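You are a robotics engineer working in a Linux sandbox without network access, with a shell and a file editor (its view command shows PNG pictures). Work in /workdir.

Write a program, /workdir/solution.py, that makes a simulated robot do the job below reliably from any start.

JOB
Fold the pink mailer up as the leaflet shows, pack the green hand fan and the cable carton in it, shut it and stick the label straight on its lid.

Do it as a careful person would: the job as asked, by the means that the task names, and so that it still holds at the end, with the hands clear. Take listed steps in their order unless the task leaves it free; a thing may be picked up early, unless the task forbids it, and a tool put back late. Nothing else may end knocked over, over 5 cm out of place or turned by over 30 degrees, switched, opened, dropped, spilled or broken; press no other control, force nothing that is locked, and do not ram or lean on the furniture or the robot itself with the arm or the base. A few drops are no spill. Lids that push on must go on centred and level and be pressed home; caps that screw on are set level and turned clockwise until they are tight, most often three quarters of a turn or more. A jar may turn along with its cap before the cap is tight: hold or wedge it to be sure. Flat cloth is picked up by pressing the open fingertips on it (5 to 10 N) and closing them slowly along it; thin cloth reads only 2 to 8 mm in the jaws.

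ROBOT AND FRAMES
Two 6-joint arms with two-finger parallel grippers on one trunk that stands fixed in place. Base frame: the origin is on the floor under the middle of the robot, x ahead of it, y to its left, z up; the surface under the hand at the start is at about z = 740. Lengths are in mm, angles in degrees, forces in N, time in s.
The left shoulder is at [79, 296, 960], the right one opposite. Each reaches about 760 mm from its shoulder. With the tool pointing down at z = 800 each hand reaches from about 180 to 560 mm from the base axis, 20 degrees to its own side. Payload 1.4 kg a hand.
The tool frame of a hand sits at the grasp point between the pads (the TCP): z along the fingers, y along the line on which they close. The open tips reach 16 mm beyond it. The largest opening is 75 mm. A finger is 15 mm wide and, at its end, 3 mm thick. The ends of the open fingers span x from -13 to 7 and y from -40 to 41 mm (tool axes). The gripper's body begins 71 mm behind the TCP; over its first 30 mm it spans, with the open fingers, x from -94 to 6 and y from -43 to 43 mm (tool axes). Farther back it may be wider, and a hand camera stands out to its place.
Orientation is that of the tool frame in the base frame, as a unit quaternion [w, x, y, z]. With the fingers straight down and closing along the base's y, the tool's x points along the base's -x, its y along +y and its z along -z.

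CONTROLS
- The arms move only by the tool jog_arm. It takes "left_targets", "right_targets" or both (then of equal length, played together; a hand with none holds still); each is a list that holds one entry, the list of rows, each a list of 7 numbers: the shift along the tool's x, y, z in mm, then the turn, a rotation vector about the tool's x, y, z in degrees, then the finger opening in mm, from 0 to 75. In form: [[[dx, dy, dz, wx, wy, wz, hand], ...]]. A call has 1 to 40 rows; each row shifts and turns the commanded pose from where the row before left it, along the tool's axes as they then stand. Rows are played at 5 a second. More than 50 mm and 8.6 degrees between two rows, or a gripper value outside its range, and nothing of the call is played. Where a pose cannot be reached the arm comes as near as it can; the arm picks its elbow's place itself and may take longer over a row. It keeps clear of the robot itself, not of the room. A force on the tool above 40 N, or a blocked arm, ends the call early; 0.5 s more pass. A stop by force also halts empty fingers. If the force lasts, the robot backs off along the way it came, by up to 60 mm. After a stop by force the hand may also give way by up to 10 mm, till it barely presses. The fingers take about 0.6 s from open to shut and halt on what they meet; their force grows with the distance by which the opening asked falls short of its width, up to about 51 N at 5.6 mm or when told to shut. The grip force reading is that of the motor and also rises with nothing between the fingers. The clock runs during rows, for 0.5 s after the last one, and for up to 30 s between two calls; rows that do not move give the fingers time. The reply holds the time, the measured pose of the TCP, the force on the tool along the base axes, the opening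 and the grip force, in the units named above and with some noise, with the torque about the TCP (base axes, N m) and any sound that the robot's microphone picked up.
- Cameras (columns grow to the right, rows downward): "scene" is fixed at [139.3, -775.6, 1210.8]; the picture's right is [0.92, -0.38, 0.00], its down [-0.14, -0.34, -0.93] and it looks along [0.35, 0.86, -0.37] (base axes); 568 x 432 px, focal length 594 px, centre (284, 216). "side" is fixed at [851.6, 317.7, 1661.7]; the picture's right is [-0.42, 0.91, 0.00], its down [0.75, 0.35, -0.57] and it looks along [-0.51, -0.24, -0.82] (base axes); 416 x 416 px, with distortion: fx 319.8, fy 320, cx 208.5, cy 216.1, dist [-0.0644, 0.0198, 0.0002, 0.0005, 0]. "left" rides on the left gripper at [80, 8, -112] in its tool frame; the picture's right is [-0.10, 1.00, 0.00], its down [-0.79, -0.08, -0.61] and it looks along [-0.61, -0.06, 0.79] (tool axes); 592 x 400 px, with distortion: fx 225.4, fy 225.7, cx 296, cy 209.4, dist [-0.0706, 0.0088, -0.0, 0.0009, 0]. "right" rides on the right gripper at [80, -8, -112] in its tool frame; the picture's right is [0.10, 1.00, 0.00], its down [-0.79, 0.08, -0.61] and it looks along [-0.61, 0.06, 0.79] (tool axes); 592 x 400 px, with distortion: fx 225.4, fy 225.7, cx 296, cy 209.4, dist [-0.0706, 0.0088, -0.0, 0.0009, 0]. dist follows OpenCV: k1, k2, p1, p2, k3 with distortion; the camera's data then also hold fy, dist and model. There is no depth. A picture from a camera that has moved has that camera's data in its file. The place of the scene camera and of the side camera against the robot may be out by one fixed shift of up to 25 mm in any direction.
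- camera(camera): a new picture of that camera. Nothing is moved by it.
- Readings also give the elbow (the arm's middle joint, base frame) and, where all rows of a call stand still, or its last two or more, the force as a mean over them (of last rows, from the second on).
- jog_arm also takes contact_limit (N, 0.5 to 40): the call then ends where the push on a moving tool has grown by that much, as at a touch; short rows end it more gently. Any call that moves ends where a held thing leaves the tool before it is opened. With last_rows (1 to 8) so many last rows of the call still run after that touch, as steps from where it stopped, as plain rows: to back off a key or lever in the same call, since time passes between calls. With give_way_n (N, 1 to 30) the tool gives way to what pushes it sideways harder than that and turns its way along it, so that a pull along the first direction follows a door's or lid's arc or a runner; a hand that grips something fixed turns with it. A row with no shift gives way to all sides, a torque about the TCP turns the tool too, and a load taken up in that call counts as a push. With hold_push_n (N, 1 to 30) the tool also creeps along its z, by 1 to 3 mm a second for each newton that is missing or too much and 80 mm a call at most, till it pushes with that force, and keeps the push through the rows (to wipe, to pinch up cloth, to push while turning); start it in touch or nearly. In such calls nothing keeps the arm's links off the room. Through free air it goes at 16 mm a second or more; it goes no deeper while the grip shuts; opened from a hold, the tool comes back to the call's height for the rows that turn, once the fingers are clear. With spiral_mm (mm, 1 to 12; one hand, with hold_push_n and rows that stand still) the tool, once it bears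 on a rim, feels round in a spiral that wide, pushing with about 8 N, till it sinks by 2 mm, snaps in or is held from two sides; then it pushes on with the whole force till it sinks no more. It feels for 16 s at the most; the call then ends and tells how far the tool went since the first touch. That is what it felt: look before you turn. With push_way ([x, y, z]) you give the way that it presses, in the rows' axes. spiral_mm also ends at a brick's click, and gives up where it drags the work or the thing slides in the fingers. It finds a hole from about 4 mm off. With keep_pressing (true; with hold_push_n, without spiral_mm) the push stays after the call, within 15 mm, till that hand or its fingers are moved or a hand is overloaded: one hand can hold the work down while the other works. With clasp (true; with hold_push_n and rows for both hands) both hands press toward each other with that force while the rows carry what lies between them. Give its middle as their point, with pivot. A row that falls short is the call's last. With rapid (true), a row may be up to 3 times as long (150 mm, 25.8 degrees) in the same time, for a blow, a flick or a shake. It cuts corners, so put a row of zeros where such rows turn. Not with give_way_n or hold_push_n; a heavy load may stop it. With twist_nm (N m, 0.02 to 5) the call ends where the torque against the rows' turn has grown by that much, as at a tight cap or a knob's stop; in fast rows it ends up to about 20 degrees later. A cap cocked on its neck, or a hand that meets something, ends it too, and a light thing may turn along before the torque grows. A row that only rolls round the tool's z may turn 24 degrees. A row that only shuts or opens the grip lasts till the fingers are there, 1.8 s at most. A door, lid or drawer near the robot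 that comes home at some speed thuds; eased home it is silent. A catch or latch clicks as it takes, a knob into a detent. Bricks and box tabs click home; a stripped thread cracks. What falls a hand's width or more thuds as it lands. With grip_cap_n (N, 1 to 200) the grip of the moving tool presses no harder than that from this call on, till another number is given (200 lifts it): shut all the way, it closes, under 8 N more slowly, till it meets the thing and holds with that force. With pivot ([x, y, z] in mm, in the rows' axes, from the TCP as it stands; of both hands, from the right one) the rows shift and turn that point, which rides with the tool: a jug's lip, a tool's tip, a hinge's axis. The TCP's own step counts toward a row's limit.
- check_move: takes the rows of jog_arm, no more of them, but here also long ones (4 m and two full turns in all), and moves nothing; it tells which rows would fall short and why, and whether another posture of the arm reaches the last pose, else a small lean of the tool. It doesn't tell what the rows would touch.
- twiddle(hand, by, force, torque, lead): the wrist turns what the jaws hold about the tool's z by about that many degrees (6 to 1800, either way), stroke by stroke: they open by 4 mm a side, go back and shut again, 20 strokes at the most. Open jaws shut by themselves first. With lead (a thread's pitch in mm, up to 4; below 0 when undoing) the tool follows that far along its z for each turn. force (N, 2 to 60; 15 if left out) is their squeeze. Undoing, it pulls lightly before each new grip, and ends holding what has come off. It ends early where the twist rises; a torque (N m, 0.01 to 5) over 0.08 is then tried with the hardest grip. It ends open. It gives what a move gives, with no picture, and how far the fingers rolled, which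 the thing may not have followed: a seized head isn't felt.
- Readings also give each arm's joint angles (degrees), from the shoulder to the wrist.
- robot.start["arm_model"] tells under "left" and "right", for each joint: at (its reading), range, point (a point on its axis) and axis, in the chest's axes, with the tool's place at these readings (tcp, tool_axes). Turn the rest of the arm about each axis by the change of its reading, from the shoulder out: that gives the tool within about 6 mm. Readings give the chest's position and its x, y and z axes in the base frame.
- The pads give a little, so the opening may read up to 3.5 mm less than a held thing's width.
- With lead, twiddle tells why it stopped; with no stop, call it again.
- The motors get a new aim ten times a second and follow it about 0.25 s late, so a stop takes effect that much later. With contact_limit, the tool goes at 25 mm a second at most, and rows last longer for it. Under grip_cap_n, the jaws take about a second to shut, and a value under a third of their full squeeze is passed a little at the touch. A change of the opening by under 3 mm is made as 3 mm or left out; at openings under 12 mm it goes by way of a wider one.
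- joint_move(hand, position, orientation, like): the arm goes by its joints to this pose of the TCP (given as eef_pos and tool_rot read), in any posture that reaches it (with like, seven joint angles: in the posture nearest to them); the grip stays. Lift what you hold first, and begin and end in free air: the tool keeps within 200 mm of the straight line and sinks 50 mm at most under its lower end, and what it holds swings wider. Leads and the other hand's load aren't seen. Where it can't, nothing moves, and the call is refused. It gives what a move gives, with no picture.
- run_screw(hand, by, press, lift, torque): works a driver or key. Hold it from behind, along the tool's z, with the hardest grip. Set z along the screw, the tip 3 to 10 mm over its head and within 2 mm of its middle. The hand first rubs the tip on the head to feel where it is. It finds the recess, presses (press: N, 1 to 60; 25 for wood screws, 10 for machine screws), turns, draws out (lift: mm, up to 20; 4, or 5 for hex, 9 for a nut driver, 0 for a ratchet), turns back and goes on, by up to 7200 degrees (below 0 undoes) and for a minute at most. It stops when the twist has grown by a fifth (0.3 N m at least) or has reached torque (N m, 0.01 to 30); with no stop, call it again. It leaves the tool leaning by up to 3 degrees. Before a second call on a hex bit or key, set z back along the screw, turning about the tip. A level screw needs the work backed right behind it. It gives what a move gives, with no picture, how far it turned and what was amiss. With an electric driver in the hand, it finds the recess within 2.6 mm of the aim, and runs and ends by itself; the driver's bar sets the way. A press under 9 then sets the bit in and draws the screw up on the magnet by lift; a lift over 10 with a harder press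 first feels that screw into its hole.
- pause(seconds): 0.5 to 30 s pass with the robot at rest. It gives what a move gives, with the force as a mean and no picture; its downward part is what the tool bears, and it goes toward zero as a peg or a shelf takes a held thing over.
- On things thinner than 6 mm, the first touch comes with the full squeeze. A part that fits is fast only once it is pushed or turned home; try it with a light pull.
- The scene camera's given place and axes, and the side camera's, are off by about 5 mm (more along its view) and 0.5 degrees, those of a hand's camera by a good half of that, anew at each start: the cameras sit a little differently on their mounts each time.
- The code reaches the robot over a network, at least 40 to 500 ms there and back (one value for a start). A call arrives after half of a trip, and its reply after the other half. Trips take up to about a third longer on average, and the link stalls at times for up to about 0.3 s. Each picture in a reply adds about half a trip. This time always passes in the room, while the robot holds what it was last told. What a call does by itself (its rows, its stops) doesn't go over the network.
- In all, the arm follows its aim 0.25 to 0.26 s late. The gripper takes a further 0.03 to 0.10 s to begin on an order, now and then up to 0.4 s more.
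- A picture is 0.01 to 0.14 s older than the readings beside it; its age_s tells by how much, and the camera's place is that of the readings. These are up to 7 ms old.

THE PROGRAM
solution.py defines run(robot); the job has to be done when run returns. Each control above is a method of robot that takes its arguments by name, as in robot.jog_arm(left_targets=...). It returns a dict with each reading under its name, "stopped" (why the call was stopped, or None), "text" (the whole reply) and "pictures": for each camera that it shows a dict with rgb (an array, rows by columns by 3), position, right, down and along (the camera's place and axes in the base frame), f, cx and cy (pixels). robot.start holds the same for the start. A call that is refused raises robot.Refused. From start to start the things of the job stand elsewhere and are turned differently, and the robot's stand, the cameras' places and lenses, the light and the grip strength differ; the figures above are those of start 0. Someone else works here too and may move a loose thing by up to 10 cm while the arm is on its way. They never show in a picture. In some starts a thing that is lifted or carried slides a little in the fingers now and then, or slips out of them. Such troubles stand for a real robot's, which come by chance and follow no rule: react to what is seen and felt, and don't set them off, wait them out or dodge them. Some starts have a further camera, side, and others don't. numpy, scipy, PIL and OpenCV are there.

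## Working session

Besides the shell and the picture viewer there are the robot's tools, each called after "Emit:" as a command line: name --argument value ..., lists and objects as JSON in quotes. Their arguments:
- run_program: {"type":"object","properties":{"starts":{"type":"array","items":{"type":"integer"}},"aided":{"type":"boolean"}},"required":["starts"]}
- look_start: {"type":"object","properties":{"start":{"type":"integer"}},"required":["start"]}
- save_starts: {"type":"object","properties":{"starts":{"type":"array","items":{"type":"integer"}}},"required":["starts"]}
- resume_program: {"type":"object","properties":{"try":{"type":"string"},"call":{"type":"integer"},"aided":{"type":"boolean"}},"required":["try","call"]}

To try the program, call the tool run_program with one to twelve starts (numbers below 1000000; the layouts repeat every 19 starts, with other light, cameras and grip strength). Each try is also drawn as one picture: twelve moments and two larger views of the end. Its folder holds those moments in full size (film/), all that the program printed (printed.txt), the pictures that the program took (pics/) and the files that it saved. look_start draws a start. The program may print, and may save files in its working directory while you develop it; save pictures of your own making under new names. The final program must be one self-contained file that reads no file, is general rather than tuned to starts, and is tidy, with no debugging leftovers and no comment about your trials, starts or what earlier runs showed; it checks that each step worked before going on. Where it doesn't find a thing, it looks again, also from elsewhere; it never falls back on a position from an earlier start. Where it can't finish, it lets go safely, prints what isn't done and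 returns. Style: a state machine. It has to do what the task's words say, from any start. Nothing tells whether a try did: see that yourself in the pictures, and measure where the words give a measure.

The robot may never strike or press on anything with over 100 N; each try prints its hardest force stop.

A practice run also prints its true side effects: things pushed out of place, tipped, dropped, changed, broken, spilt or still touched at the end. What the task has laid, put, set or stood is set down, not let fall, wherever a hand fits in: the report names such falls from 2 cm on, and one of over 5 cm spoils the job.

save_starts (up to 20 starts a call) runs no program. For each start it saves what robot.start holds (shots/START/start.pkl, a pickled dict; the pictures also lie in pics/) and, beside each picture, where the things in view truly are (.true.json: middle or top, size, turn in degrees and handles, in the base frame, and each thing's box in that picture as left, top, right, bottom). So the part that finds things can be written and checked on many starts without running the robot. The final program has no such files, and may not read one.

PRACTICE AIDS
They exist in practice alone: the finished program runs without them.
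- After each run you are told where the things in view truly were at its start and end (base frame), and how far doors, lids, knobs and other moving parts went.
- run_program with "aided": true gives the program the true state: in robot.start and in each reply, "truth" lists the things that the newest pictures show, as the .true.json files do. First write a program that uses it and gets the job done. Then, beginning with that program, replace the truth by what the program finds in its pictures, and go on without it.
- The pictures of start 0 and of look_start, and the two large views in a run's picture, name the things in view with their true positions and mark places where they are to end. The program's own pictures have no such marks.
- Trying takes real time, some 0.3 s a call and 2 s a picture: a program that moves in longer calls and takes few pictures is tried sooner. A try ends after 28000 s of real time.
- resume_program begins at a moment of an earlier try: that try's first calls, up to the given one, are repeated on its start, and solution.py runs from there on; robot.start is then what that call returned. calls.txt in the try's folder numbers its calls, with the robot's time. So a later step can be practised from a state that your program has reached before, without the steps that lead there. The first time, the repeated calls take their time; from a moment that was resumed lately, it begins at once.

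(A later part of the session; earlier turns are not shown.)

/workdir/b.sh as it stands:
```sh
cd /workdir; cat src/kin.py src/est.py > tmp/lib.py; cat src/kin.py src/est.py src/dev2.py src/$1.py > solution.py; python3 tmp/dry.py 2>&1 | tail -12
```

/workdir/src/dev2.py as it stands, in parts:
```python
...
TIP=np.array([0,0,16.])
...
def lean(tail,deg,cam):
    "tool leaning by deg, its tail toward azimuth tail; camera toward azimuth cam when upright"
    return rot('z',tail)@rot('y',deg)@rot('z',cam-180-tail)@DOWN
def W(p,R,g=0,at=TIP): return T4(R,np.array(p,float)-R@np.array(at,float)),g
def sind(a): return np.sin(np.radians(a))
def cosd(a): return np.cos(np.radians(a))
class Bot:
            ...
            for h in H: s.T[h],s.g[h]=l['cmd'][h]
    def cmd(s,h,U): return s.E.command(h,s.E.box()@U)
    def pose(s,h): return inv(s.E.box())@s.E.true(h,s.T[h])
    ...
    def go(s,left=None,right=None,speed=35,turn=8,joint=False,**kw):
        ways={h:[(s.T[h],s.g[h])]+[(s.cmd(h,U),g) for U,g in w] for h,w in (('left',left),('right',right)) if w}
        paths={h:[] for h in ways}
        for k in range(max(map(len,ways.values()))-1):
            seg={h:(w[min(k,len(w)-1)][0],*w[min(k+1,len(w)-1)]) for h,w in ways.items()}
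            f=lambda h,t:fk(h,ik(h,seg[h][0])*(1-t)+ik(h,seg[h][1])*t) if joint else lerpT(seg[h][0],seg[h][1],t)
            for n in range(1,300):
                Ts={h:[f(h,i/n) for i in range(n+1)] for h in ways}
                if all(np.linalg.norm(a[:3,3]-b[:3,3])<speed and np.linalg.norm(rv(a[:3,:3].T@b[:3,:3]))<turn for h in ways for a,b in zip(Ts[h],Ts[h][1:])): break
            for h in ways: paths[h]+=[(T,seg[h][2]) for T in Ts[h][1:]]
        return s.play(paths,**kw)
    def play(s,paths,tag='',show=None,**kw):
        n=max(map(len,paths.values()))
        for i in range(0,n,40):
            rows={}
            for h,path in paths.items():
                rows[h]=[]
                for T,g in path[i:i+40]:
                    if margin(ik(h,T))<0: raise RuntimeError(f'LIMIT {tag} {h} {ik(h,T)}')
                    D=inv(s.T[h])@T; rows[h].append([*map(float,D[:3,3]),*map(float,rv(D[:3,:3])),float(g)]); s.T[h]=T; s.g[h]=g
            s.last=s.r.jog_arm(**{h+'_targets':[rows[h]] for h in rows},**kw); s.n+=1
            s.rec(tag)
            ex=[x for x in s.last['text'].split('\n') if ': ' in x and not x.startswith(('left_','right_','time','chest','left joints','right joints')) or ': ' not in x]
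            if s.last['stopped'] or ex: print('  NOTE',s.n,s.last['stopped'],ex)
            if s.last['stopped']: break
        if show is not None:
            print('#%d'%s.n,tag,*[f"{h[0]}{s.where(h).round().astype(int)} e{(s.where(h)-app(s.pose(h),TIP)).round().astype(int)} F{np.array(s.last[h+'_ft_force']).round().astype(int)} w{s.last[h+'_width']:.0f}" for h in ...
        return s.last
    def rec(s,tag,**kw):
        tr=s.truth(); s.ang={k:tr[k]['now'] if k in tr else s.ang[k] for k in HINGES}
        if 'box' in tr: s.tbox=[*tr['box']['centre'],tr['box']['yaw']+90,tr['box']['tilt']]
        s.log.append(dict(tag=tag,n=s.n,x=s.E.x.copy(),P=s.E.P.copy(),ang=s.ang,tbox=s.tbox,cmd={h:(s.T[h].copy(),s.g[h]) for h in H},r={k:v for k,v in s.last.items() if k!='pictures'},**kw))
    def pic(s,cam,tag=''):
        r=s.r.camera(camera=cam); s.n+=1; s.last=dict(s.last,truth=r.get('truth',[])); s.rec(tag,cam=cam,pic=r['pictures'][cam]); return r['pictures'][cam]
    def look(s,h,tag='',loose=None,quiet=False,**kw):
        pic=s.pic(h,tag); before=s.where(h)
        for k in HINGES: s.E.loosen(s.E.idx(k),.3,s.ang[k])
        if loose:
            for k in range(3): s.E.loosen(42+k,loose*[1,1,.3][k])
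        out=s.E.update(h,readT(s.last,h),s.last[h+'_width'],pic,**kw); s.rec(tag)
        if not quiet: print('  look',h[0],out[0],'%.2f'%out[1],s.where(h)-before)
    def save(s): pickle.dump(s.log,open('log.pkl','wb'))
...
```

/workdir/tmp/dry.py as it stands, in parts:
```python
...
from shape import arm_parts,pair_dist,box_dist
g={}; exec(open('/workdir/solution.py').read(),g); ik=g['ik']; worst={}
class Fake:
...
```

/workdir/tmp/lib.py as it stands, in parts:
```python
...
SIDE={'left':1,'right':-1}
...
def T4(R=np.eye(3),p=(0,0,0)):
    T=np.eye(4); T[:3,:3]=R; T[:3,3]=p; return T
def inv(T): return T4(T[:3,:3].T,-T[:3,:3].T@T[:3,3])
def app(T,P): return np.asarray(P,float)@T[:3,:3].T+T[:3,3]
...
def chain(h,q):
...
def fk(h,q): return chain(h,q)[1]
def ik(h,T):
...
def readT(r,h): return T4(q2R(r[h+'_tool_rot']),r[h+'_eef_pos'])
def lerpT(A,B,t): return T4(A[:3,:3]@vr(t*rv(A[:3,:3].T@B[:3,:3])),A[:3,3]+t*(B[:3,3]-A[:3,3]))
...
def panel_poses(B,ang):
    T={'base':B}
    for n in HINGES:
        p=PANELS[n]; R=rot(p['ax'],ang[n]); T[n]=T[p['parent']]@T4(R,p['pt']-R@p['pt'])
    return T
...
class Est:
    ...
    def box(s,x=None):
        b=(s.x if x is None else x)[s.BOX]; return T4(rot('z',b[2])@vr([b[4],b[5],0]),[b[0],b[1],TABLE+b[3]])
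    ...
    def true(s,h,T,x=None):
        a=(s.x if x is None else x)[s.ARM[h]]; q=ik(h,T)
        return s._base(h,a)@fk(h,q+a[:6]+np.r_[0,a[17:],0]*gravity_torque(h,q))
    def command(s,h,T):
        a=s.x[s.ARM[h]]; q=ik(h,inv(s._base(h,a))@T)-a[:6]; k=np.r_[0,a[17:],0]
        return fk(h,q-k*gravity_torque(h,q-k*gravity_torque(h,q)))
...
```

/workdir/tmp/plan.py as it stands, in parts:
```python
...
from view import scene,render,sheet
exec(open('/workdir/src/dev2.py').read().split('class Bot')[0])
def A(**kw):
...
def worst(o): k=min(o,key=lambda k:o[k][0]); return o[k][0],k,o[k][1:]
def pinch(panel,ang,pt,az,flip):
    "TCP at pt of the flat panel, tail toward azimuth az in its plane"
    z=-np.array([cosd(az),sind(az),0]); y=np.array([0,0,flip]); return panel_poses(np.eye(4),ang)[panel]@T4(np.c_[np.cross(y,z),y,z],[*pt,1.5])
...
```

```bash
cd /workdir
cat >> src/dev2.py <<'E'
def A(**kw):
    a=dict.fromkeys(HINGES,0.)
    for k,v in kw.items():
        for n in HINGES:
            if n==k or n[:-1]==k: a[n]=v
    return a
def pinch(panel,ang,pt,az,flip):
    z=-np.array([cosd(az),sind(az),0]); y=np.array([0,0,flip]); return panel_poses(np.eye(4),ang)[panel]@T4(np.c_[np.cross(y,z),y,z],[*pt,1.5])
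def hold(b,h,p,R,push=30):
    b.go(**{h:[W((*p,25),R)]},tag='hold',joint=True)
    b.go(**{h:[W((*p,2),R),W((*p,-push),R)]},tag='hold',speed=10)
def edge_lift(b,h,X,Y0,L,top=50,push=50,name='',tilt=18):
    s=SIDE[h]; R=lean(90*s,tilt,180); at=(0,37.5*s,16)
    b.go(**{h:[W((X,s*(Y0+L+9),30),R,75,at)]},tag='edge',joint=True); b.look(h,loose=2,quiet=True)
    b.go(**{h:[W((X,s*(Y0+L+5),14),R,75,at),W((X,s*(Y0+L+4),-3),R,75,at),W((X,s*(Y0+L-push),-3),R,75,at)]},speed=8,tag='edge')
    b.go(**{h:[W((X,s*(Y0+L*cosd(a)-push*cosd(a/2)),(L-10)*sind(a)+min(8,a)),R,75,at) for a in np.linspace(2,top,12)]},speed=8,tag='edge',show=name)
    b.go(**{h:[W((X,s*(Y0+L*cosd(top)+10),L*sind(top)+8),R,75,at),W((X,s*(Y0+L+20),L*sind(top)),R,75,at)]},speed=12,tag='off',show=name)
E
cat > src/e10.py <<'E'
def run(robot):
    b=Bot(robot,('005',9))
    try:
        hold(b,'right',(190,-50),lean(-90,15,-120))
        edge_lift(b,'left',210,102,66,name='wingL')
        R=pinch('wingL',A(wingL=42),(0,0),90,-1)[:3,:3]; at=(0,20,16)
        b.go(left=[W((203,185,20),R,40,at),W((203,178,2),R,40,at)],tag='low',show='wingL',speed=15)
        b.go(left=[W((203,125,2),R,40,at),W((203,120,14),R,40,at)],tag='under',show='wingL',speed=10)
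        U=pinch('wingL',A(wingL=42),(203,142),90,-1)
        b.go(left=[(U@T4(p=(0,-w/2+1.5,0)),w) for w in (30,20,10)]+[(U,0)]*3,tag='pinch',show='wingL lid back')
        b.pic('scene')
        b.go(right=[W((190,-50,30),lean(-90,15,-120))],speed=15)
        hold(b,'right',(-35,-30),lean(-150,25,-110))
        for th,la,e in ((15,0,40),(30,0,35),(50,0,30),(70,0,25),(85,-10,25),(100,-25,25),(115,-40,25),(130,-55,25),(145,-70,25),(160,-85,25)):
            b.go(left=[(pinch('wingL',A(back=th,lid=la,wingL=e),(203,142),90,-1),0)],speed=12,turn=5,tag=f'{th},{la},{e}',show='back lid wingL box')
            if th in (70,160): b.pic('scene')
    finally: b.save()
E
sed -i 's/^def A(/def A_(/; s/^def pinch(/def pinch_(/' tmp/plan.py; sed -i "s/exec(open('\/workdir\/src\/dev2.py').read().split('class Bot')\[0\])/exec(open('\/workdir\/src\/dev2.py').read())/" tmp/plan.py; sh b.sh e10; cd tmp; python3 -c "
from plan import *
print(pinch('wingL',A(wingL=42),(0,0),90,-1)[:3,:3].round(2), lean(90,18,180).round(2))"
```

```text
'edge' lim -6 l [20. 78. 16. 76. 69. 21.]; hand 1 f-0 rail
Traceback (most recent call last):
  File "/workdir/tmp/dry.py", line 23, in <module>
    try: g['run'](Fake()); print('dry ok')
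         ~~~~~~~~^^^^^^^^
  File "<string>", line 318, in run
  File "<string>", line 312, in edge_lift
  File "<string>", line 245, in go
  File "/workdir/tmp/dry.py", line 20, in play2
    return play(s,paths,tag=tag,**kw)
  File "<string>", line 253, in play
RuntimeError: LIMIT edge left [19.7 77.  19.8 73.9 68.6 21. ]
[[-1.   0.  -0. ]
 [ 0.   0.7 -0.7]
 [ 0.  -0.7 -0.7]] [[-1.  -0.  -0. ]
 [ 0.   0.9 -0.3]
 [ 0.  -0.3 -0.9]]
```

```bash
cd /workdir; cat > src/e10.py <<'E'
def run(robot):
    b=Bot(robot,('020',22))
    try:
        R=pinch('bearL',A(bearL=45),(0,0),85,-1)[:3,:3]; at=(0,20,16)
        b.go(left=[W((98,185,25),R,40,at),W((98,178,2),R,40,at)],tag='low',show='bearL',speed=15)
        b.go(left=[W((94,130,2),R,40,at),W((94,124,12),R,40,at)],tag='under',show='bearL',speed=10)
        P=lambda th,e:pinch('bearL',A(back=th,bearL=e),(95,146),85,-1)
        U=P(0,45)
        b.go(left=[(U@T4(p=(0,-w/2+1.5,0)),w) for w in (30,20,10)]+[(U,0)]*3,tag='pinch',show='bearL back')
        b.pic('scene')
        for th,e in ((15,45),(30,45),(45,45),(60,45),(70,45)):
            b.go(left=[(P(th,e),0)],speed=12,turn=5,tag=f'{th},{e}',show='back lid bearL box')
        b.pic('scene')
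        for th,e in ((50,45),(35,40)):
            b.go(left=[(P(th,e),0)],speed=12,turn=5,tag=f'{th},{e}',show='back lid bearL box')
        b.go(left=[(P(35,40),40)]*3+[(P(35,40)@T4(p=(0,0,-60)),40)],speed=12,tag='off',show='back lid tuck wingL bearL box')
        b.pic('scene'); b.pic('side')
    finally: b.save()
E
sed -i "s/^g={}; exec/g={}; exec/" tmp/dry.py; sh b.sh e10
```

```text
'60,45' table 2 l cam
'70,45' lim -8 l [ 14.  44. 161. -96.  53.   4.]; table -18 l cam
Traceback (most recent call last):
  File "/workdir/tmp/dry.py", line 23, in <module>
    try: g['run'](Fake()); print('dry ok')
         ~~~~~~~~^^^^^^^^
  File "<string>", line 325, in run
  File "<string>", line 245, in go
  File "/workdir/tmp/dry.py", line 20, in play2
    return play(s,paths,tag=tag,**kw)
  File "<string>", line 253, in play
RuntimeError: LIMIT 70,45 left [ 13.7  43.9 161.2 -96.3  53.5   4.1]
```

```bash
cd /workdir; sed -i 's/,85,-1)/,72,-1)/g; s/(98,185,25)/(108,183,25)/; s/(98,178,2)/(106,178,2)/; s/(94,130,2)/(90,130,2)/; s/(94,124,12)/(90,124,12)/' src/e10.py; sh b.sh e10
```

```text
dry ok
```

Emit:
resume_program --try "runs/020_start2" --call 22 --aided true

```text
start 2: the program ran to its end; ended at 53 s after 15 calls; force stops 0; side effects: mb is still touched; picture: runs/021_start2/film.png
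truly, at the start (base frame, mm): pink mailer middle [318.0, -10.0, 741.0], turned -92.0 degrees; green hand fan middle [248.0, 391.0, 761.0], turned -166.0 degrees; pink mailer inside top [322.0, -10.0, 743.0], turned -92.0 degrees; cable carton middle [532.0, 304.0, 749.0], turned -173.0 degrees; label middle [503.0, -377.0, 815.0], turned -97.0 degrees; pink mailer left inner wall middle [325.0, 222.0, 741.0], turned to 0.0 degrees (shut 90.0, open 0.0); pink mailer left wall top middle [324.0, 182.0, 741.0], turned to 0.0 degrees (shut 90.0, open 0.0); pink mailer left outer wall middle [322.0, 141.0, 741.0], turned to 0.0 degrees (shut 90.0, open 0.0); pink mailer left back ear middle [420.0, 125.0, 741.0], turned to 0.0 degrees (shut 90.0, open 0.0); pink mailer right front ear middle [216.0, -144.0, 741.0], turned to -0.0 degrees (shut 90.0, open 0.0); pink mailer right outer wall middle [313.0, -160.0, 741.0], turned to -0.0 degrees (shut 90.0, open 0.0); pink mailer left front ear middle [224.0, 131.0, 741.0], turned to -0.0 degrees (shut 90.0, open 0.0); pink mailer front wall middle [219.0, -7.0, 741.0], turned to 0.0 degrees (shut 90.0, open 0.0); pink mailer right wall top middle [312.0, -201.0, 741.0], turned to 0.0 degrees (shut 90.0, open 0.0); pink mailer right back ear middle [412.0, -150.0, 741.0], turned to 0.0 degrees (shut 90.0, open 0.0); pink mailer right inner wall middle [311.0, -242.0, 741.0], turned to 0.0 degrees (shut 90.0, open 0.0)
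truly, at the end (base frame, mm): pink mailer middle [318.0, -9.0, 741.0], turned -92.0 degrees; green hand fan middle [248.0, 391.0, 761.0], turned -166.0 degrees; pink mailer inside top [322.0, -9.0, 743.0], turned -92.0 degrees; cable carton middle [532.0, 304.0, 749.0], turned -173.0 degrees; label middle [503.0, -377.0, 815.0], turned -97.0 degrees; pink mailer left back ear middle [410.0, 123.0, 769.0], turned to 25.5 degrees (shut 90.0, open 0.0); pink mailer right outer wall middle [314.0, -160.0, 742.0], turned to 0.0 degrees (shut 90.0, open 0.0); pink mailer left wall top middle [323.0, 183.0, 742.0], turned to -0.0 degrees (shut 90.0, open 0.0); pink mailer left outer wall middle [322.0, 142.0, 741.0], turned to 0.0 degrees (shut 90.0, open 0.0); pink mailer front wall middle [219.0, -7.0, 742.0], turned to 0.0 degrees (shut 90.0, open 0.0); pink mailer left inner wall middle [324.0, 223.0, 742.0], turned to -0.0 degrees (shut 90.0, open 0.0); pink mailer right front ear middle [217.0, -144.0, 742.0], turned to 0.0 degrees (shut 90.0, open 0.0); pink mailer back wall middle [413.0, -12.0, 759.0], turned to 27.2 degrees (shut 90.0, open 0.0); pink mailer left lid wing middle [503.0, 116.0, 803.0], turned to -0.0 degrees (shut 90.0, open 0.0); pink mailer right back ear middle [408.0, -149.0, 758.0], turned to 0.0 degrees (shut 90.0, open 0.0); pink mailer right wall top middle [313.0, -201.0, 742.0], turned to -0.0 degrees (shut 90.0, open 0.0)
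truly, parts that move: pink mailer left inner wall turns from 90 (shut) to 0 (open) degrees: 0 at the start, 0 to 0 on the way, -0 at the end; pink mailer left wall top turns from 90 (shut) to 0 (open) degrees: 0 at the start, 0 to 0 on the way, -0 at the end; pink mailer left outer wall turns from 90 (shut) to 0 (open) degrees: 0 at the start, 0 to 0 on the way, 0 at the end; pink mailer left back ear turns from 90 (shut) to 0 (open) degrees: 0 at the start, 0 to 50.2 on the way, 25.5 at the end; pink mailer right front ear turns from 90 (shut) to 0 (open) degrees: -0 at the start, -0 to -0 on the way, 0 at the end; pink mailer right outer wall turns from 90 (shut) to 0 (open) degrees: -0 at the start, -0 to -0 on the way, 0 at the end; pink mailer left front ear turns from 90 (shut) to 0 (open) degrees: -0 at the start, -0 to -0 on the way, -0 at the end; pink mailer front wall turns from 90 (shut) to 0 (open) degrees: 0 at the start, 0 to 0 on the way, 0 at the end
#23 low l[107 167  18] e[1 3 2] F[0 1 1] w40 bearL=24
#24 under l[ 89 114  22] e[-1  4 -4] F[-1  0 -1] w40 bearL=35
#25 pinch l[ 89 125  16] e[-1  0  0] F[-1 -1  0] w2 bearL=46 back=0
#27 15,45 l[ 85 124  23] e[-1  0  0] F[ 8  0 -2] w2 back=15 lid=-0 bearL=44 [318.0, -9.0, 741.0, -2.0, 0]
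#28 30,45 l[ 78 124  28] e[-1  0 -1] F[ 4  0 -1] w2 back=30 lid=-0 bearL=44 [318.0, -9.0, 741.0, -2.0, 0]
#29 45,45 l[ 70 124  32] e[-1 -1 -1] F[ 3  0 -1] w2 back=44 lid=-0 bearL=44 [318.0, -9.0, 741.0, -2.0, 0]
#30 60,45 l[ 62 124  33] e[-1 -1 -1] F[2 0 0] w2 back=60 lid=-0 bearL=44 [318.0, -9.0, 741.0, -2.0, 0]
#31 70,45 l[ 57 125  33] e[-1  0  0] F[ 2 -1  1] w2 back=70 lid=-0 bearL=45 [318.0, -9.0, 741.0, -2.0, 0]
#33 50,45 l[ 67 125  33] e[-1  0  0] F[-1 -3 -4] w2 back=49 lid=-0 bearL=45 [318.0, -9.0, 741.0, -2.0, 0]
#34 35,40 l[ 76 127  28] e[-1  1 -1] F[-1 -1 -2] w2 back=34 lid=-0 bearL=40 [318.0, -9.0, 741.0, -2.0, 0]
#35 off l[ 67 171  66] e[-4  1 -4] F[-1  0 -1] w40 back=27 lid=-0 tuck=0 wingL=-0 bearL=26 [318.0, -9.0, 741.0, -2.0, 0]
```

```bash
cd /workdir; cat > src/e11.py <<'E'
def run(robot):
    b=Bot(robot,('021',37))
    try:
        b.go(right=[W((-10,-60,25),lean(-90,10,-90))],speed=15)
        hold(b,'right',(-38,-40),lean(-140,28,-100))
        P=lambda th,la,e:pinch('wingL',A(back=th,lid=la,wingL=e),(203,144),80,-1)
        U=P(27,0,22); U[:3,3]=P(27,0,5)[:3,3]
        b.go(left=[(U@T4(p=(0,0,-80)),60)],joint=True,tag='near')
        b.go(left=[(U,60)]+[(lerpT(U,P(27,0,22),t),w) for t,w in ((.3,40),(.6,20),(1,0),(1,0),(1,0))],tag='pinch',speed=12,show='back lid wingL')
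        for th,la,e in ((50,0,25),(70,0,25),(85,-10,25),(100,-25,25),(115,-40,25),(130,-55,25),(145,-70,25),(160,-85,25)):
            b.go(left=[(P(th,la,e),0)],speed=12,turn=5,tag=f'{th},{la},{e}',show='back lid wingL box')
            if th in (100,160): b.pic('scene')
            if abs(b.ang['back']-th)>25: break
    finally: b.save()
E
sh b.sh e11
```

```text
dry ok
'hold' plate 4 r pitch; table -8 r f+1
```

```bash
cd /workdir; sed -i 's/lean(-140,28,-100)/lean(-130,27,-100)/' src/e11.py; sh b.sh e11
```

```text
dry ok
'hold' plate 11 r pitch; table -8 r f+1
```

Emit:
resume_program --try "runs/021_start2" --call 37 --aided true

```text
start 2: the program ran to its end; ended at 70 s after 10 calls; force stops 1, the hardest at 40 N; side effects: mb is still touched; mb left dust is still touched; picture: runs/022_start2/film.png
truly, at the start (base frame, mm): pink mailer middle [318.0, -10.0, 741.0], turned -92.0 degrees; green hand fan middle [248.0, 391.0, 761.0], turned -166.0 degrees; pink mailer inside top [322.0, -10.0, 743.0], turned -92.0 degrees; cable carton middle [532.0, 304.0, 749.0], turned -173.0 degrees; label middle [503.0, -377.0, 815.0], turned -97.0 degrees; pink mailer left inner wall middle [325.0, 222.0, 741.0], turned to 0.0 degrees (shut 90.0, open 0.0); pink mailer left wall top middle [324.0, 182.0, 741.0], turned to 0.0 degrees (shut 90.0, open 0.0); pink mailer left outer wall middle [322.0, 141.0, 741.0], turned to 0.0 degrees (shut 90.0, open 0.0); pink mailer left back ear middle [420.0, 125.0, 741.0], turned to 0.0 degrees (shut 90.0, open 0.0); pink mailer right front ear middle [216.0, -144.0, 741.0], turned to -0.0 degrees (shut 90.0, open 0.0); pink mailer right outer wall middle [313.0, -160.0, 741.0], turned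 to -0.0 degrees (shut 90.0, open 0.0); pink mailer left front ear middle [224.0, 131.0, 741.0], turned to -0.0 degrees (shut 90.0, open 0.0); pink mailer front wall middle [219.0, -7.0, 741.0], turned to 0.0 degrees (shut 90.0, open 0.0); pink mailer right wall top middle [312.0, -201.0, 741.0], turned to 0.0 degrees (shut 90.0, open 0.0); pink mailer right back ear middle [412.0, -150.0, 741.0], turned to 0.0 degrees (shut 90.0, open 0.0); pink mailer right inner wall middle [311.0, -242.0, 741.0], turned to 0.0 degrees (shut 90.0, open 0.0)
truly, at the end (base frame, mm): pink mailer middle [310.0, -8.0, 745.0], turned -87.0 degrees; green hand fan middle [248.0, 391.0, 761.0], turned -166.0 degrees; pink mailer inside top [314.0, -8.0, 747.0], turned -87.0 degrees; cable carton middle [532.0, 304.0, 749.0], turned -173.0 degrees; label middle [503.0, -377.0, 815.0], turned -97.0 degrees; pink mailer left lid wing middle [390.0, 121.0, 882.0], turned to 23.1 degrees (shut 90.0, open 0.0); pink mailer front wall middle [211.0, -13.0, 743.0], turned to 1.6 degrees (shut 90.0, open 0.0); pink mailer left back ear middle [364.0, 129.0, 787.0], turned to 25.2 degrees (shut 90.0, open 0.0); pink mailer back wall middle [382.0, -6.0, 783.0], turned to 72.2 degrees (shut 90.0, open 0.0); pink mailer right front ear middle [218.0, -150.0, 742.0], turned to 1.1 degrees (shut 90.0, open 0.0); pink mailer right outer wall middle [316.0, -159.0, 743.0], turned to 1.3 degrees (shut 90.0, open 0.0); pink mailer lid middle [406.0, -6.0, 877.0], turned to 2.5 degrees (shut 90.0, open 0.0); pink mailer right back ear middle [387.0, -143.0, 779.0], turned to 0.0 degrees (shut 90.0, open 0.0); pink mailer left outer wall middle [303.0, 143.0, 748.0], turned to 0.0 degrees (shut 90.0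, open 0.0); pink mailer right wall top middle [318.0, -200.0, 743.0], turned to 0.0 degrees (shut 90.0, open 0.0); pink mailer left wall top middle [301.0, 183.0, 749.0], turned to -0.0 degrees (shut 90.0, open 0.0)
truly, parts that move: pink mailer left inner wall turns from 90 (shut) to 0 (open) degrees: 0 at the start, 0 to 0 on the way, -0 at the end; pink mailer left wall top turns from 90 (shut) to 0 (open) degrees: 0 at the start, 0 to 0 on the way, -0 at the end; pink mailer left outer wall turns from 90 (shut) to 0 (open) degrees: 0 at the start, 0 to 0 on the way, 0 at the end; pink mailer left back ear turns from 90 (shut) to 0 (open) degrees: 0 at the start, 0 to 45.8 on the way, 25.2 at the end; pink mailer right front ear turns from 90 (shut) to 0 (open) degrees: -0 at the start, -0 to 1.1 on the way, 1.1 at the end; pink mailer right outer wall turns from 90 (shut) to 0 (open) degrees: -0 at the start, -0 to 1.3 on the way, 1.3 at the end; pink mailer left front ear turns from 90 (shut) to 0 (open) degrees: -0 at the start, -0 to -0 on the way, 0 at the end; pink mailer front wall turns from 90 (shut) to 0 (open) degrees: 0 at the start, 0 to 1.7 on the way, 1.6 at the end
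  NOTE 40 stopped in row 7 (right hand): the force on the tool passed its limit at 40 N (the readings are from after the stop); the commanded pose is now the measured one ['stops so far: 1, the hardest at 40 N', 'stopped in row 7 (right hand): the force on the tool passed its limit at 40 N (the readings are from after the stop); the commanded pose is now the measured one']
  NOTE 41 None ['stops so far: 1, the hardest at 40 N']
  NOTE 42 None ['stops so far: 1, the hardest at 40 N']
#42 pinch l[177 129  67] e[-4  3 -6] F[ 2  1 -1] w2 back=24 lid=2 wingL=21
  NOTE 43 None ['stops so far: 1, the hardest at 40 N']
#43 50,0,25 l[137 126 108] e[-5  0 -6] F[ 4  1 -3] w2 back=44 lid=3 wingL=23 [315.0, -12.0, 744.0, -1.0, 1]
  NOTE 44 None ['stops so far: 1, the hardest at 40 N']
#44 70,0,25 l[ 96 127 130] e[-2  1 -5] F[ 3  1 -2] w2 back=61 lid=6 wingL=23 [315.0, -12.0, 744.0, 0.0, 2]
  NOTE 45 None ['stops so far: 1, the hardest at 40 N']
#45 85,-10,25 l[ 76 130 136] e[ 2  4 -5] F[3 1 0] w2 back=68 lid=4 wingL=23 [312.0, -10.0, 745.0, 1.0, 2]
  NOTE 46 None ['stops so far: 1, the hardest at 40 N']
#46 100,-25,25 l[ 63 132 138] e[ 9  6 -2] F[ 4  1 -2] w2 back=72 lid=2 wingL=23 [310.0, -8.0, 745.0, 3.0, 2]
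```

```bash
cd /workdir/tmp; cat > stiff.py <<'E'
from lib import *
import glob
def jac(h,q):
    ch,T=chain(h,q); return np.array([np.r_[np.cross(a,T[:3,3]-p)/1000,a] for p,a,_ in ch]).T
D=[];Tq=[]
for f in sorted(glob.glob('/workdir/runs/0*/log.pkl'))[5:]:
    for l in pickle.load(open(f,'rb')):
        if 'cmd' not in l or 'pic' in l or l['r'].get('stopped') or 'stops so' in l['r']['text']: continue
        r=l['r']
        for h in H:
            T=readT(r,h); q=ik(h,T); qc=ik(h,l['cmd'][h][0])
            if np.abs(qc-q).max()>15: continue
            D.append(qc-q); Tq.append(-jac(h,q).T@np.r_[r[h+'_ft_force'],r[h+'_wrist_torque']])
D=np.array(D);Tq=np.array(Tq); np.set_printoptions(precision=3)
for j in range(6):
    m=np.abs(D[:,j])>.5; k=np.median(Tq[m,j]/D[m,j]) if m.any() else 0
    print(j,m.sum(),'K Nm/deg %.3f'%k,'resid',np.median(np.abs(Tq[m,j]-k*D[m,j])).round(3),'max d',np.abs(D[:,j]).max().round(1),'free |d| pct',np.percentile(np.abs(D[:,j]),[25,50]))
E
python3 stiff.py; grep -n "" ../runs/022_start2/calls.txt | tail -12 | cut -c1-200
```

```text
0 134 K Nm/deg 1.103 resid 0.246 max d 2.1 free |d| pct [0.098 0.203]
1 571 K Nm/deg 1.286 resid 0.504 max d 5.4 free |d| pct [0.357 1.023]
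2 627 K Nm/deg 1.477 resid 0.362 max d 2.0 free |d| pct [0.394 0.904]
3 574 K Nm/deg 0.173 resid 0.209 max d 11.6 free |d| pct [0.282 1.479]
4 526 K Nm/deg 0.236 resid 0.099 max d 8.7 free |d| pct [0.222 0.623]
5 478 K Nm/deg 0.131 resid 0.054 max d 2.4 free |d| pct [0.375 0.523]
36:36 52.5 s camera
37:37 52.9 s camera
38:38 54.6 s jog_arm
39:39 56.0 s jog_arm
40:40 58.1 s jog_arm
41:41 60.0 s jog_arm
42:42 63.3 s jog_arm
43:43 65.3 s jog_arm
44:44 67.1 s jog_arm
45:45 68.5 s jog_arm
46:46 69.7 s jog_arm
47:47 70.0 s camera
```

```bash
cd /workdir; python3 - <<'E'
s=open('src/dev2.py').read()
s=s.replace("def W(p,R,g=0,at=TIP): return T4(R,np.array(p,float)-R@np.array(at,float)),g",
"""def W(p,R,g=0,at=TIP,F=None): return T4(R,np.array(p,float)-R@np.array(at,float)),g,None if F is None else (np.array(p,float),np.array(F,float))
STIFF=np.array([80,80,80,10,10,10.])""")
s=s.replace("    def cmd(s,h,U): return s.E.command(h,s.E.box()@U)",
"""    def cmd(s,h,U,g,load=None):
        B=s.E.box(); T=s.E.command(h,B@U)
        if load is None: return T,g
        q=ik(h,T); p=app(T@inv(U),load[0]); F=B[:3,:3]@load[1]
        return fk(h,q+np.degrees(np.array([a@np.cross(p-o,F) for o,a,_ in chain(h,q)[0]])/1000/STIFF)),g""")
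s=s.replace("[(s.cmd(h,U),g) for U,g in w]","[s.cmd(h,*u) for u in w]")
s=s.replace("""            s.rec(tag)
            ex=[x for x in s.last['text'].split('\\n') if ': ' in x and not x.startswith(('left_','right_','time','chest','left joints','right joints')) or ': ' not in x]""",
"""            if s.last['stopped']:
                for h in rows: s.T[h]=readT(s.last,h)
            s.rec(tag)
            ex=[x for x in s.last['text'].split('\\n') if not x.startswith(('left_','right_','time','chest','stops so','stopped in'))]""")
a=s.index('def hold(')
s=s[:a]+'''def hold(b,h,p,R,force=15):
    b.go(**{h:[W((*p,25),R)]},tag='hold',joint=True)
    b.go(**{h:[W((*p,1),R),W((*p,3),R,F=(0,0,-force))]},tag='hold',speed=10,show='')
def unhold(b,h,up=25):
    U=inv(b.E.box())@b.E.true(h,readT(b.last,h)); b.go(**{h:[(U,b.g[h]),(T4(p=(0,0,up))@U,b.g[h])]},speed=15,tag='unhold')
def edge_lift(b,h,X,Y0,L,top=50,force=8,name='',tilt=12):
    s=SIDE[h]; R=lean(90*s,tilt,180); at=(0,37.5*s,16)
    b.go(**{h:[W((X,s*(Y0+L+9),30),R,75,at)]},tag='edge',joint=True); b.look(h,loose=2,quiet=True)
    b.go(**{h:[W((X,s*(Y0+L+5),14),R,75,at),W((X,s*(Y0+L+4),-1),R,75,at,F=(0,0,-1.5)),W((X,s*(Y0+L),-1),R,75,at,F=(0,-s*force,-1.5))]},speed=8,tag='edge',show='')
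    b.go(**{h:[W((X,s*(Y0+L*cosd(a)),L*sind(a)),R,75,at,F=(0,-s*force*cosd(a),min(2,a/3)-force*sind(a))) for a in np.linspace(2,top,12)]},speed=8,tag='edge',show=name)
    b.go(**{h:[W((X,s*(Y0+L*cosd(top)+10),L*sind(top)+8),R,75,at),W((X,s*(Y0+L+20),L*sind(top)),R,75,at)]},speed=12,tag='off',show=name)
'''
open('src/dev2.py','w').write(s)
s=open('src/e11.py').read()
s=s.replace("b.go(right=[W((-10,-60,25),lean(-90,10,-90))],speed=15)","unhold(b,'right')").replace("lean(-130,27,-100))","lean(-130,27,-100),20)")
open('src/e11.py','w').write(s)
E
sh b.sh e11
```

```text
dry ok
'hold' table -6 r f+1
```

Emit:
resume_program --try "runs/021_start2" --call 37 --aided true

```text
start 2: the program ran to its end; ended at 73 s after 11 calls; force stops 0; side effects: mb is still touched; mb left dust is still touched; picture: runs/023_start2/film.png
truly, at the start (base frame, mm): pink mailer middle [318.0, -10.0, 741.0], turned -92.0 degrees; green hand fan middle [248.0, 391.0, 761.0], turned -166.0 degrees; pink mailer inside top [322.0, -10.0, 743.0], turned -92.0 degrees; cable carton middle [532.0, 304.0, 749.0], turned -173.0 degrees; label middle [503.0, -377.0, 815.0], turned -97.0 degrees; pink mailer left inner wall middle [325.0, 222.0, 741.0], turned to 0.0 degrees (shut 90.0, open 0.0); pink mailer left wall top middle [324.0, 182.0, 741.0], turned to 0.0 degrees (shut 90.0, open 0.0); pink mailer left outer wall middle [322.0, 141.0, 741.0], turned to 0.0 degrees (shut 90.0, open 0.0); pink mailer left back ear middle [420.0, 125.0, 741.0], turned to 0.0 degrees (shut 90.0, open 0.0); pink mailer right front ear middle [216.0, -144.0, 741.0], turned to -0.0 degrees (shut 90.0, open 0.0); pink mailer right outer wall middle [313.0, -160.0, 741.0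], turned to -0.0 degrees (shut 90.0, open 0.0); pink mailer left front ear middle [224.0, 131.0, 741.0], turned to -0.0 degrees (shut 90.0, open 0.0); pink mailer front wall middle [219.0, -7.0, 741.0], turned to 0.0 degrees (shut 90.0, open 0.0); pink mailer right wall top middle [312.0, -201.0, 741.0], turned to 0.0 degrees (shut 90.0, open 0.0); pink mailer right back ear middle [412.0, -150.0, 741.0], turned to 0.0 degrees (shut 90.0, open 0.0); pink mailer right inner wall middle [311.0, -242.0, 741.0], turned to 0.0 degrees (shut 90.0, open 0.0)
truly, at the end (base frame, mm): pink mailer middle [312.0, -6.0, 741.0], turned -88.0 degrees; green hand fan middle [248.0, 391.0, 761.0], turned -166.0 degrees; pink mailer inside top [316.0, -6.0, 743.0], turned -88.0 degrees; cable carton middle [532.0, 304.0, 749.0], turned -173.0 degrees; label middle [503.0, -377.0, 815.0], turned -97.0 degrees; pink mailer left lid wing middle [380.0, 123.0, 877.0], turned to 25.0 degrees (shut 90.0, open 0.0); pink mailer front wall middle [214.0, -9.0, 742.0], turned to 0.3 degrees (shut 90.0, open 0.0); pink mailer left back ear middle [364.0, 130.0, 779.0], turned to 25.4 degrees (shut 90.0, open 0.0); pink mailer right front ear middle [218.0, -146.0, 742.0], turned to 0.0 degrees (shut 90.0, open 0.0); pink mailer right outer wall middle [316.0, -157.0, 742.0], turned to 0.1 degrees (shut 90.0, open 0.0); pink mailer back wall middle [379.0, -4.0, 779.0], turned to 81.7 degrees (shut 90.0, open 0.0); pink mailer right back ear middle [383.0, -142.0, 777.0], turned to 0.0 degrees (shut 90.0, open 0.0); pink mailer lid middle [395.0, -4.0, 875.0], turned to -1.6 degrees (shut 90.0, open 0.0); pink mailer right wall top middle [318.0, -198.0, 742.0], turned to -0.0 degrees (shut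 90.0, open 0.0); pink mailer left outer wall middle [308.0, 145.0, 742.0], turned to 0.0 degrees (shut 90.0, open 0.0); pink mailer left wall top middle [307.0, 186.0, 742.0], turned to -0.0 degrees (shut 90.0, open 0.0)
truly, parts that move: pink mailer left inner wall turns from 90 (shut) to 0 (open) degrees: 0 at the start, 0 to 0 on the way, -0 at the end; pink mailer left wall top turns from 90 (shut) to 0 (open) degrees: 0 at the start, 0 to 0 on the way, -0 at the end; pink mailer left outer wall turns from 90 (shut) to 0 (open) degrees: 0 at the start, 0 to 0 on the way, 0 at the end; pink mailer left back ear turns from 90 (shut) to 0 (open) degrees: 0 at the start, 0 to 25.5 on the way, 25.4 at the end; pink mailer right front ear turns from 90 (shut) to 0 (open) degrees: -0 at the start, -0 to -0 on the way, 0 at the end; pink mailer right outer wall turns from 90 (shut) to 0 (open) degrees: -0 at the start, -0 to 0.1 on the way, 0.1 at the end; pink mailer left front ear turns from 90 (shut) to 0 (open) degrees: -0 at the start, -0 to -0 on the way, 0 at the end; pink mailer front wall turns from 90 (shut) to 0 (open) degrees: 0 at the start, 0 to 0.3 on the way, 0.3 at the end
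  NOTE 38 None ["right joints allow a turn about the tool's z of: [170.0, -70.0]"]
  NOTE 39 None ["right joints allow a turn about the tool's z of: [30.0, -30.0]"]
  NOTE 40 None ["right joints allow a turn about the tool's z of: [0.0, 0.0]"]
#40 hold r[-46 -42   1] e[49 73 35] F[-1  1 20] w0
  NOTE 41 None ["left joints allow a turn about the tool's z of: [70.0, -160.0]"]
  NOTE 42 None ["left joints allow a turn about the tool's z of: [100.0, -140.0]"]
#42 pinch l[179 129  71] e[-1  3 -2] F[ 1  1 -1] w2 back=26 lid=1 wingL=21
  NOTE 43 None ["left joints allow a turn about the tool's z of: [100.0, -130.0]"]
#43 50,0,25 l[142 127 111] e[ 0  2 -4] F[3 1 0] w2 back=46 lid=3 wingL=24 [318.0, -9.0, 741.0, -2.0, 0]
  NOTE 44 None ["left joints allow a turn about the tool's z of: [100.0, -130.0]"]
#44 70,0,25 l[100 127 132] e[ 1  2 -3] F[ 3  0 -1] w2 back=65 lid=4 wingL=25 [318.0, -9.0, 741.0, -1.0, 0]
  NOTE 45 None ["left joints allow a turn about the tool's z of: [100.0, -130.0]"]
#45 85,-10,25 l[ 79 130 137] e[ 5  5 -4] F[ 5  0 -6] w2 back=73 lid=2 wingL=26 [316.0, -8.0, 742.0, 0.0, 0]
  NOTE 46 None ["left joints allow a turn about the tool's z of: [100.0, -130.0]"]
#46 100,-25,25 l[ 65 132 138] e[11  7 -2] F[ 3  1 -4] w2 back=78 lid=-0 wingL=25 [314.0, -7.0, 742.0, 1.0, 0]
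  NOTE 48 None ["left joints allow a turn about the tool's z of: [100.0, -130.0]"]
#48 115,-40,25 l[ 54 133 139] e[18  8  5] F[ 5  1 -3] w2 back=82 lid=-2 wingL=25 [312.0, -6.0, 742.0, 2.0, 0]
```

```bash
cd /workdir; sed -i "s/'stops so','stopped in'/'stops so','stopped in','left joints','right joints'/" src/dev2.py; cat > src/e11.py <<'E'
def run(robot):
    b=Bot(robot,('023',42))
    try:
        P=lambda th,la,e:pinch('wingL',A(back=th,lid=la,wingL=e),(203,144),80,-1)
        for th,la,e in ((35,-10,30),(45,-20,35),(55,-35,38),(65,-50,40),(50,-10,30)):
            b.go(left=[(P(th,la,e),0)],speed=12,turn=5,tag=f'{th},{la},{e}',show='back lid wingL box')
            print(b.last['left_wrist_torque'])
    finally: b.save()
E
sh b.sh e11
```

```text
dry ok
```

Emit:
resume_program --try "runs/023_start2" --call 42 --aided true

```text
start 2: the program ran to its end; ended at 72 s after 5 calls; force stops 0; side effects: mb is still touched; mb left dust is still touched; picture: runs/024_start2/film.png
truly, at the start (base frame, mm): pink mailer middle [318.0, -10.0, 741.0], turned -92.0 degrees; green hand fan middle [248.0, 391.0, 761.0], turned -166.0 degrees; pink mailer inside top [322.0, -10.0, 743.0], turned -92.0 degrees; cable carton middle [532.0, 304.0, 749.0], turned -173.0 degrees; label middle [503.0, -377.0, 815.0], turned -97.0 degrees; pink mailer left inner wall middle [325.0, 222.0, 741.0], turned to 0.0 degrees (shut 90.0, open 0.0); pink mailer left wall top middle [324.0, 182.0, 741.0], turned to 0.0 degrees (shut 90.0, open 0.0); pink mailer left outer wall middle [322.0, 141.0, 741.0], turned to 0.0 degrees (shut 90.0, open 0.0); pink mailer left back ear middle [420.0, 125.0, 741.0], turned to 0.0 degrees (shut 90.0, open 0.0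); pink mailer right front ear middle [216.0, -144.0, 741.0], turned to -0.0 degrees (shut 90.0, open 0.0); pink mailer right outer wall middle [313.0, -160.0, 741.0], turned to -0.0 degrees (shut 90.0, open 0.0); pink mailer left front ear middle [224.0, 131.0, 741.0], turned to -0.0 degrees (shut 90.0, open 0.0); pink mailer front wall middle [219.0, -7.0, 741.0], turned to 0.0 degrees (shut 90.0, open 0.0); pink mailer right wall top middle [312.0, -201.0, 741.0], turned to 0.0 degrees (shut 90.0, open 0.0); pink mailer right back ear middle [412.0, -150.0, 741.0], turned to 0.0 degrees (shut 90.0, open 0.0); pink mailer right inner wall middle [311.0, -242.0, 741.0], turned to 0.0 degrees (shut 90.0, open 0.0)
truly, at the end (base frame, mm): pink mailer middle [318.0, -9.0, 741.0], turned -91.0 degrees; green hand fan middle [248.0, 391.0, 761.0], turned -166.0 degrees; pink mailer inside top [322.0, -9.0, 743.0], turned -91.0 degrees; cable carton middle [532.0, 304.0, 749.0], turned -173.0 degrees; label middle [503.0, -377.0, 815.0], turned -97.0 degrees; pink mailer left lid wing middle [474.0, 114.0, 841.0], turned to 31.1 degrees (shut 90.0, open 0.0); pink mailer front wall middle [219.0, -7.0, 742.0], turned to 0.8 degrees (shut 90.0, open 0.0); pink mailer left back ear middle [403.0, 124.0, 774.0], turned to 25.4 degrees (shut 90.0, open 0.0); pink mailer right front ear middle [217.0, -144.0, 742.0], turned to 0.0 degrees (shut 90.0, open 0.0); pink mailer right outer wall middle [314.0, -160.0, 742.0], turned to 0.1 degrees (shut 90.0, open 0.0); pink mailer back wall middle [408.0, -11.0, 766.0], turned to 39.9 degrees (shut 90.0, open 0.0); pink mailer lid middle [481.0, -13.0, 831.0], turned to 3.1 degrees (shut 90.0, open 0.0); pink mailer right wall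 top middle [313.0, -201.0, 742.0], turned to -0.0 degrees (shut 90.0, open 0.0); pink mailer right back ear middle [404.0, -149.0, 765.0], turned to 0.0 degrees (shut 90.0, open 0.0); pink mailer tuck flap middle [549.0, -14.0, 895.0], turned to -0.0 degrees (shut 90.0, open 0.0); pink mailer left outer wall middle [321.0, 142.0, 742.0], turned to 0.0 degrees (shut 90.0, open 0.0)
truly, parts that move: pink mailer left inner wall turns from 90 (shut) to 0 (open) degrees: 0 at the start, 0 to 0 on the way, -0 at the end; pink mailer left wall top turns from 90 (shut) to 0 (open) degrees: 0 at the start, 0 to 0 on the way, -0 at the end; pink mailer left outer wall turns from 90 (shut) to 0 (open) degrees: 0 at the start, 0 to 0 on the way, 0 at the end; pink mailer left back ear turns from 90 (shut) to 0 (open) degrees: 0 at the start, 0 to 25.5 on the way, 25.4 at the end; pink mailer right front ear turns from 90 (shut) to 0 (open) degrees: -0 at the start, -0 to -0 on the way, 0 at the end; pink mailer right outer wall turns from 90 (shut) to 0 (open) degrees: -0 at the start, -0 to 0.1 on the way, 0.1 at the end; pink mailer left front ear turns from 90 (shut) to 0 (open) degrees: -0 at the start, -0 to -0 on the way, 0 at the end; pink mailer front wall turns from 90 (shut) to 0 (open) degrees: 0 at the start, 0 to 0.8 on the way, 0.8 at the end
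#43 35,-10,30 l[176 127  78] e[ 1  2 -6] F[ 3  1 -2] w2 back=29 lid=-4 wingL=29 [318.0, -9.0, 741.0, -2.0, 0]
[-0.16, -0.08, 0.1]
#44 45,-20,35 l[171 125  86] e[ 5  2 -9] F[ 6  0 -3] w2 back=33 lid=-7 wingL=35 [318.0, -9.0, 741.0, -2.0, 0]
[-0.24, -0.2, 0.33]
#45 55,-35,38 l[168 126  89] e[  9   3 -11] F[ 0 -1 -4] w2 back=36 lid=-11 wingL=38 [318.0, -9.0, 742.0, -2.0, 0]
[-0.23, -0.39, 0.27]
#46 65,-50,40 l[166 126  92] e[ 16   4 -10] F[ 3  0 -4] w2 back=37 lid=-14 wingL=40 [318.0, -9.0, 742.0, -1.0, 1]
[-0.1, -0.53, 0.08]
#47 50,-10,30 l[151 129 103] e[ 1  4 -7] F[-2  1  0] w2 back=40 lid=3 wingL=31 [318.0, -9.0, 741.0, -1.0, 0]
[0.38, 0.01, -0.3]
```

```bash
cd /workdir
cat > src/e12.py <<'E'
def run(robot):
    b=Bot(robot,('021',37))
    try:
        unhold(b,'right')
        hold(b,'right',(0,-180),lean(-90,40,180),22)
        def P(th,Y=143,off=0):
            R=lean(np.interp(th,[30,90],[100,88]),np.interp(th,[30,70,110,160],[62,58,45,35]),180)
            Tw=panel_poses(np.eye(4),A(back=th))['back']; U=T4(R,app(Tw,[208,Y,0])-R@TIP)
            V=np.array([[x,y,z] for z,xs,t in ((16,(-8,7),3),(1,(-20,7),4.8),(-14,(-33,7),6.6)) for x in xs for y in (-t,t)])
            Q=app(inv(Tw)@U,V); U[:3,3]-=Tw[:3,2]*(Q[Q[:,1]<Y+27,2].max()+off); return U,0
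        b.go(left=[P(27,200,5)],joint=True,tag='near')
        b.go(left=[P(27,143,8)],tag='under',speed=12,show='back lid wingL')
        for th in (45,60,75,90,105,120,135,150,160,170,130,100,75):
            b.go(left=[P(th)],speed=15,turn=5,tag=f'{th}',show='back lid wingL box')
            if th in (90,160): b.pic('scene')
        b.go(left=[P(70,200)],speed=15,tag='off',show='back lid wingL bearL box'); b.pic('scene')
    finally: b.save()
E
sh b.sh e12
```

```text
dry ok
'hold' table -16 r f-1
'150' plate -0 l cam
'160' plate -17 l cam
'170' plate -25 l cam
'130' plate -17 l cam
```

```bash
cd /workdir; sed -i 's/\[62,58,45,35\]),180)/[62,58,45,30]),np.interp(th,[100,150],[180,115]))/' src/e12.py; sh b.sh e12
```

```text
dry ok
'hold' table -16 r f-1
```

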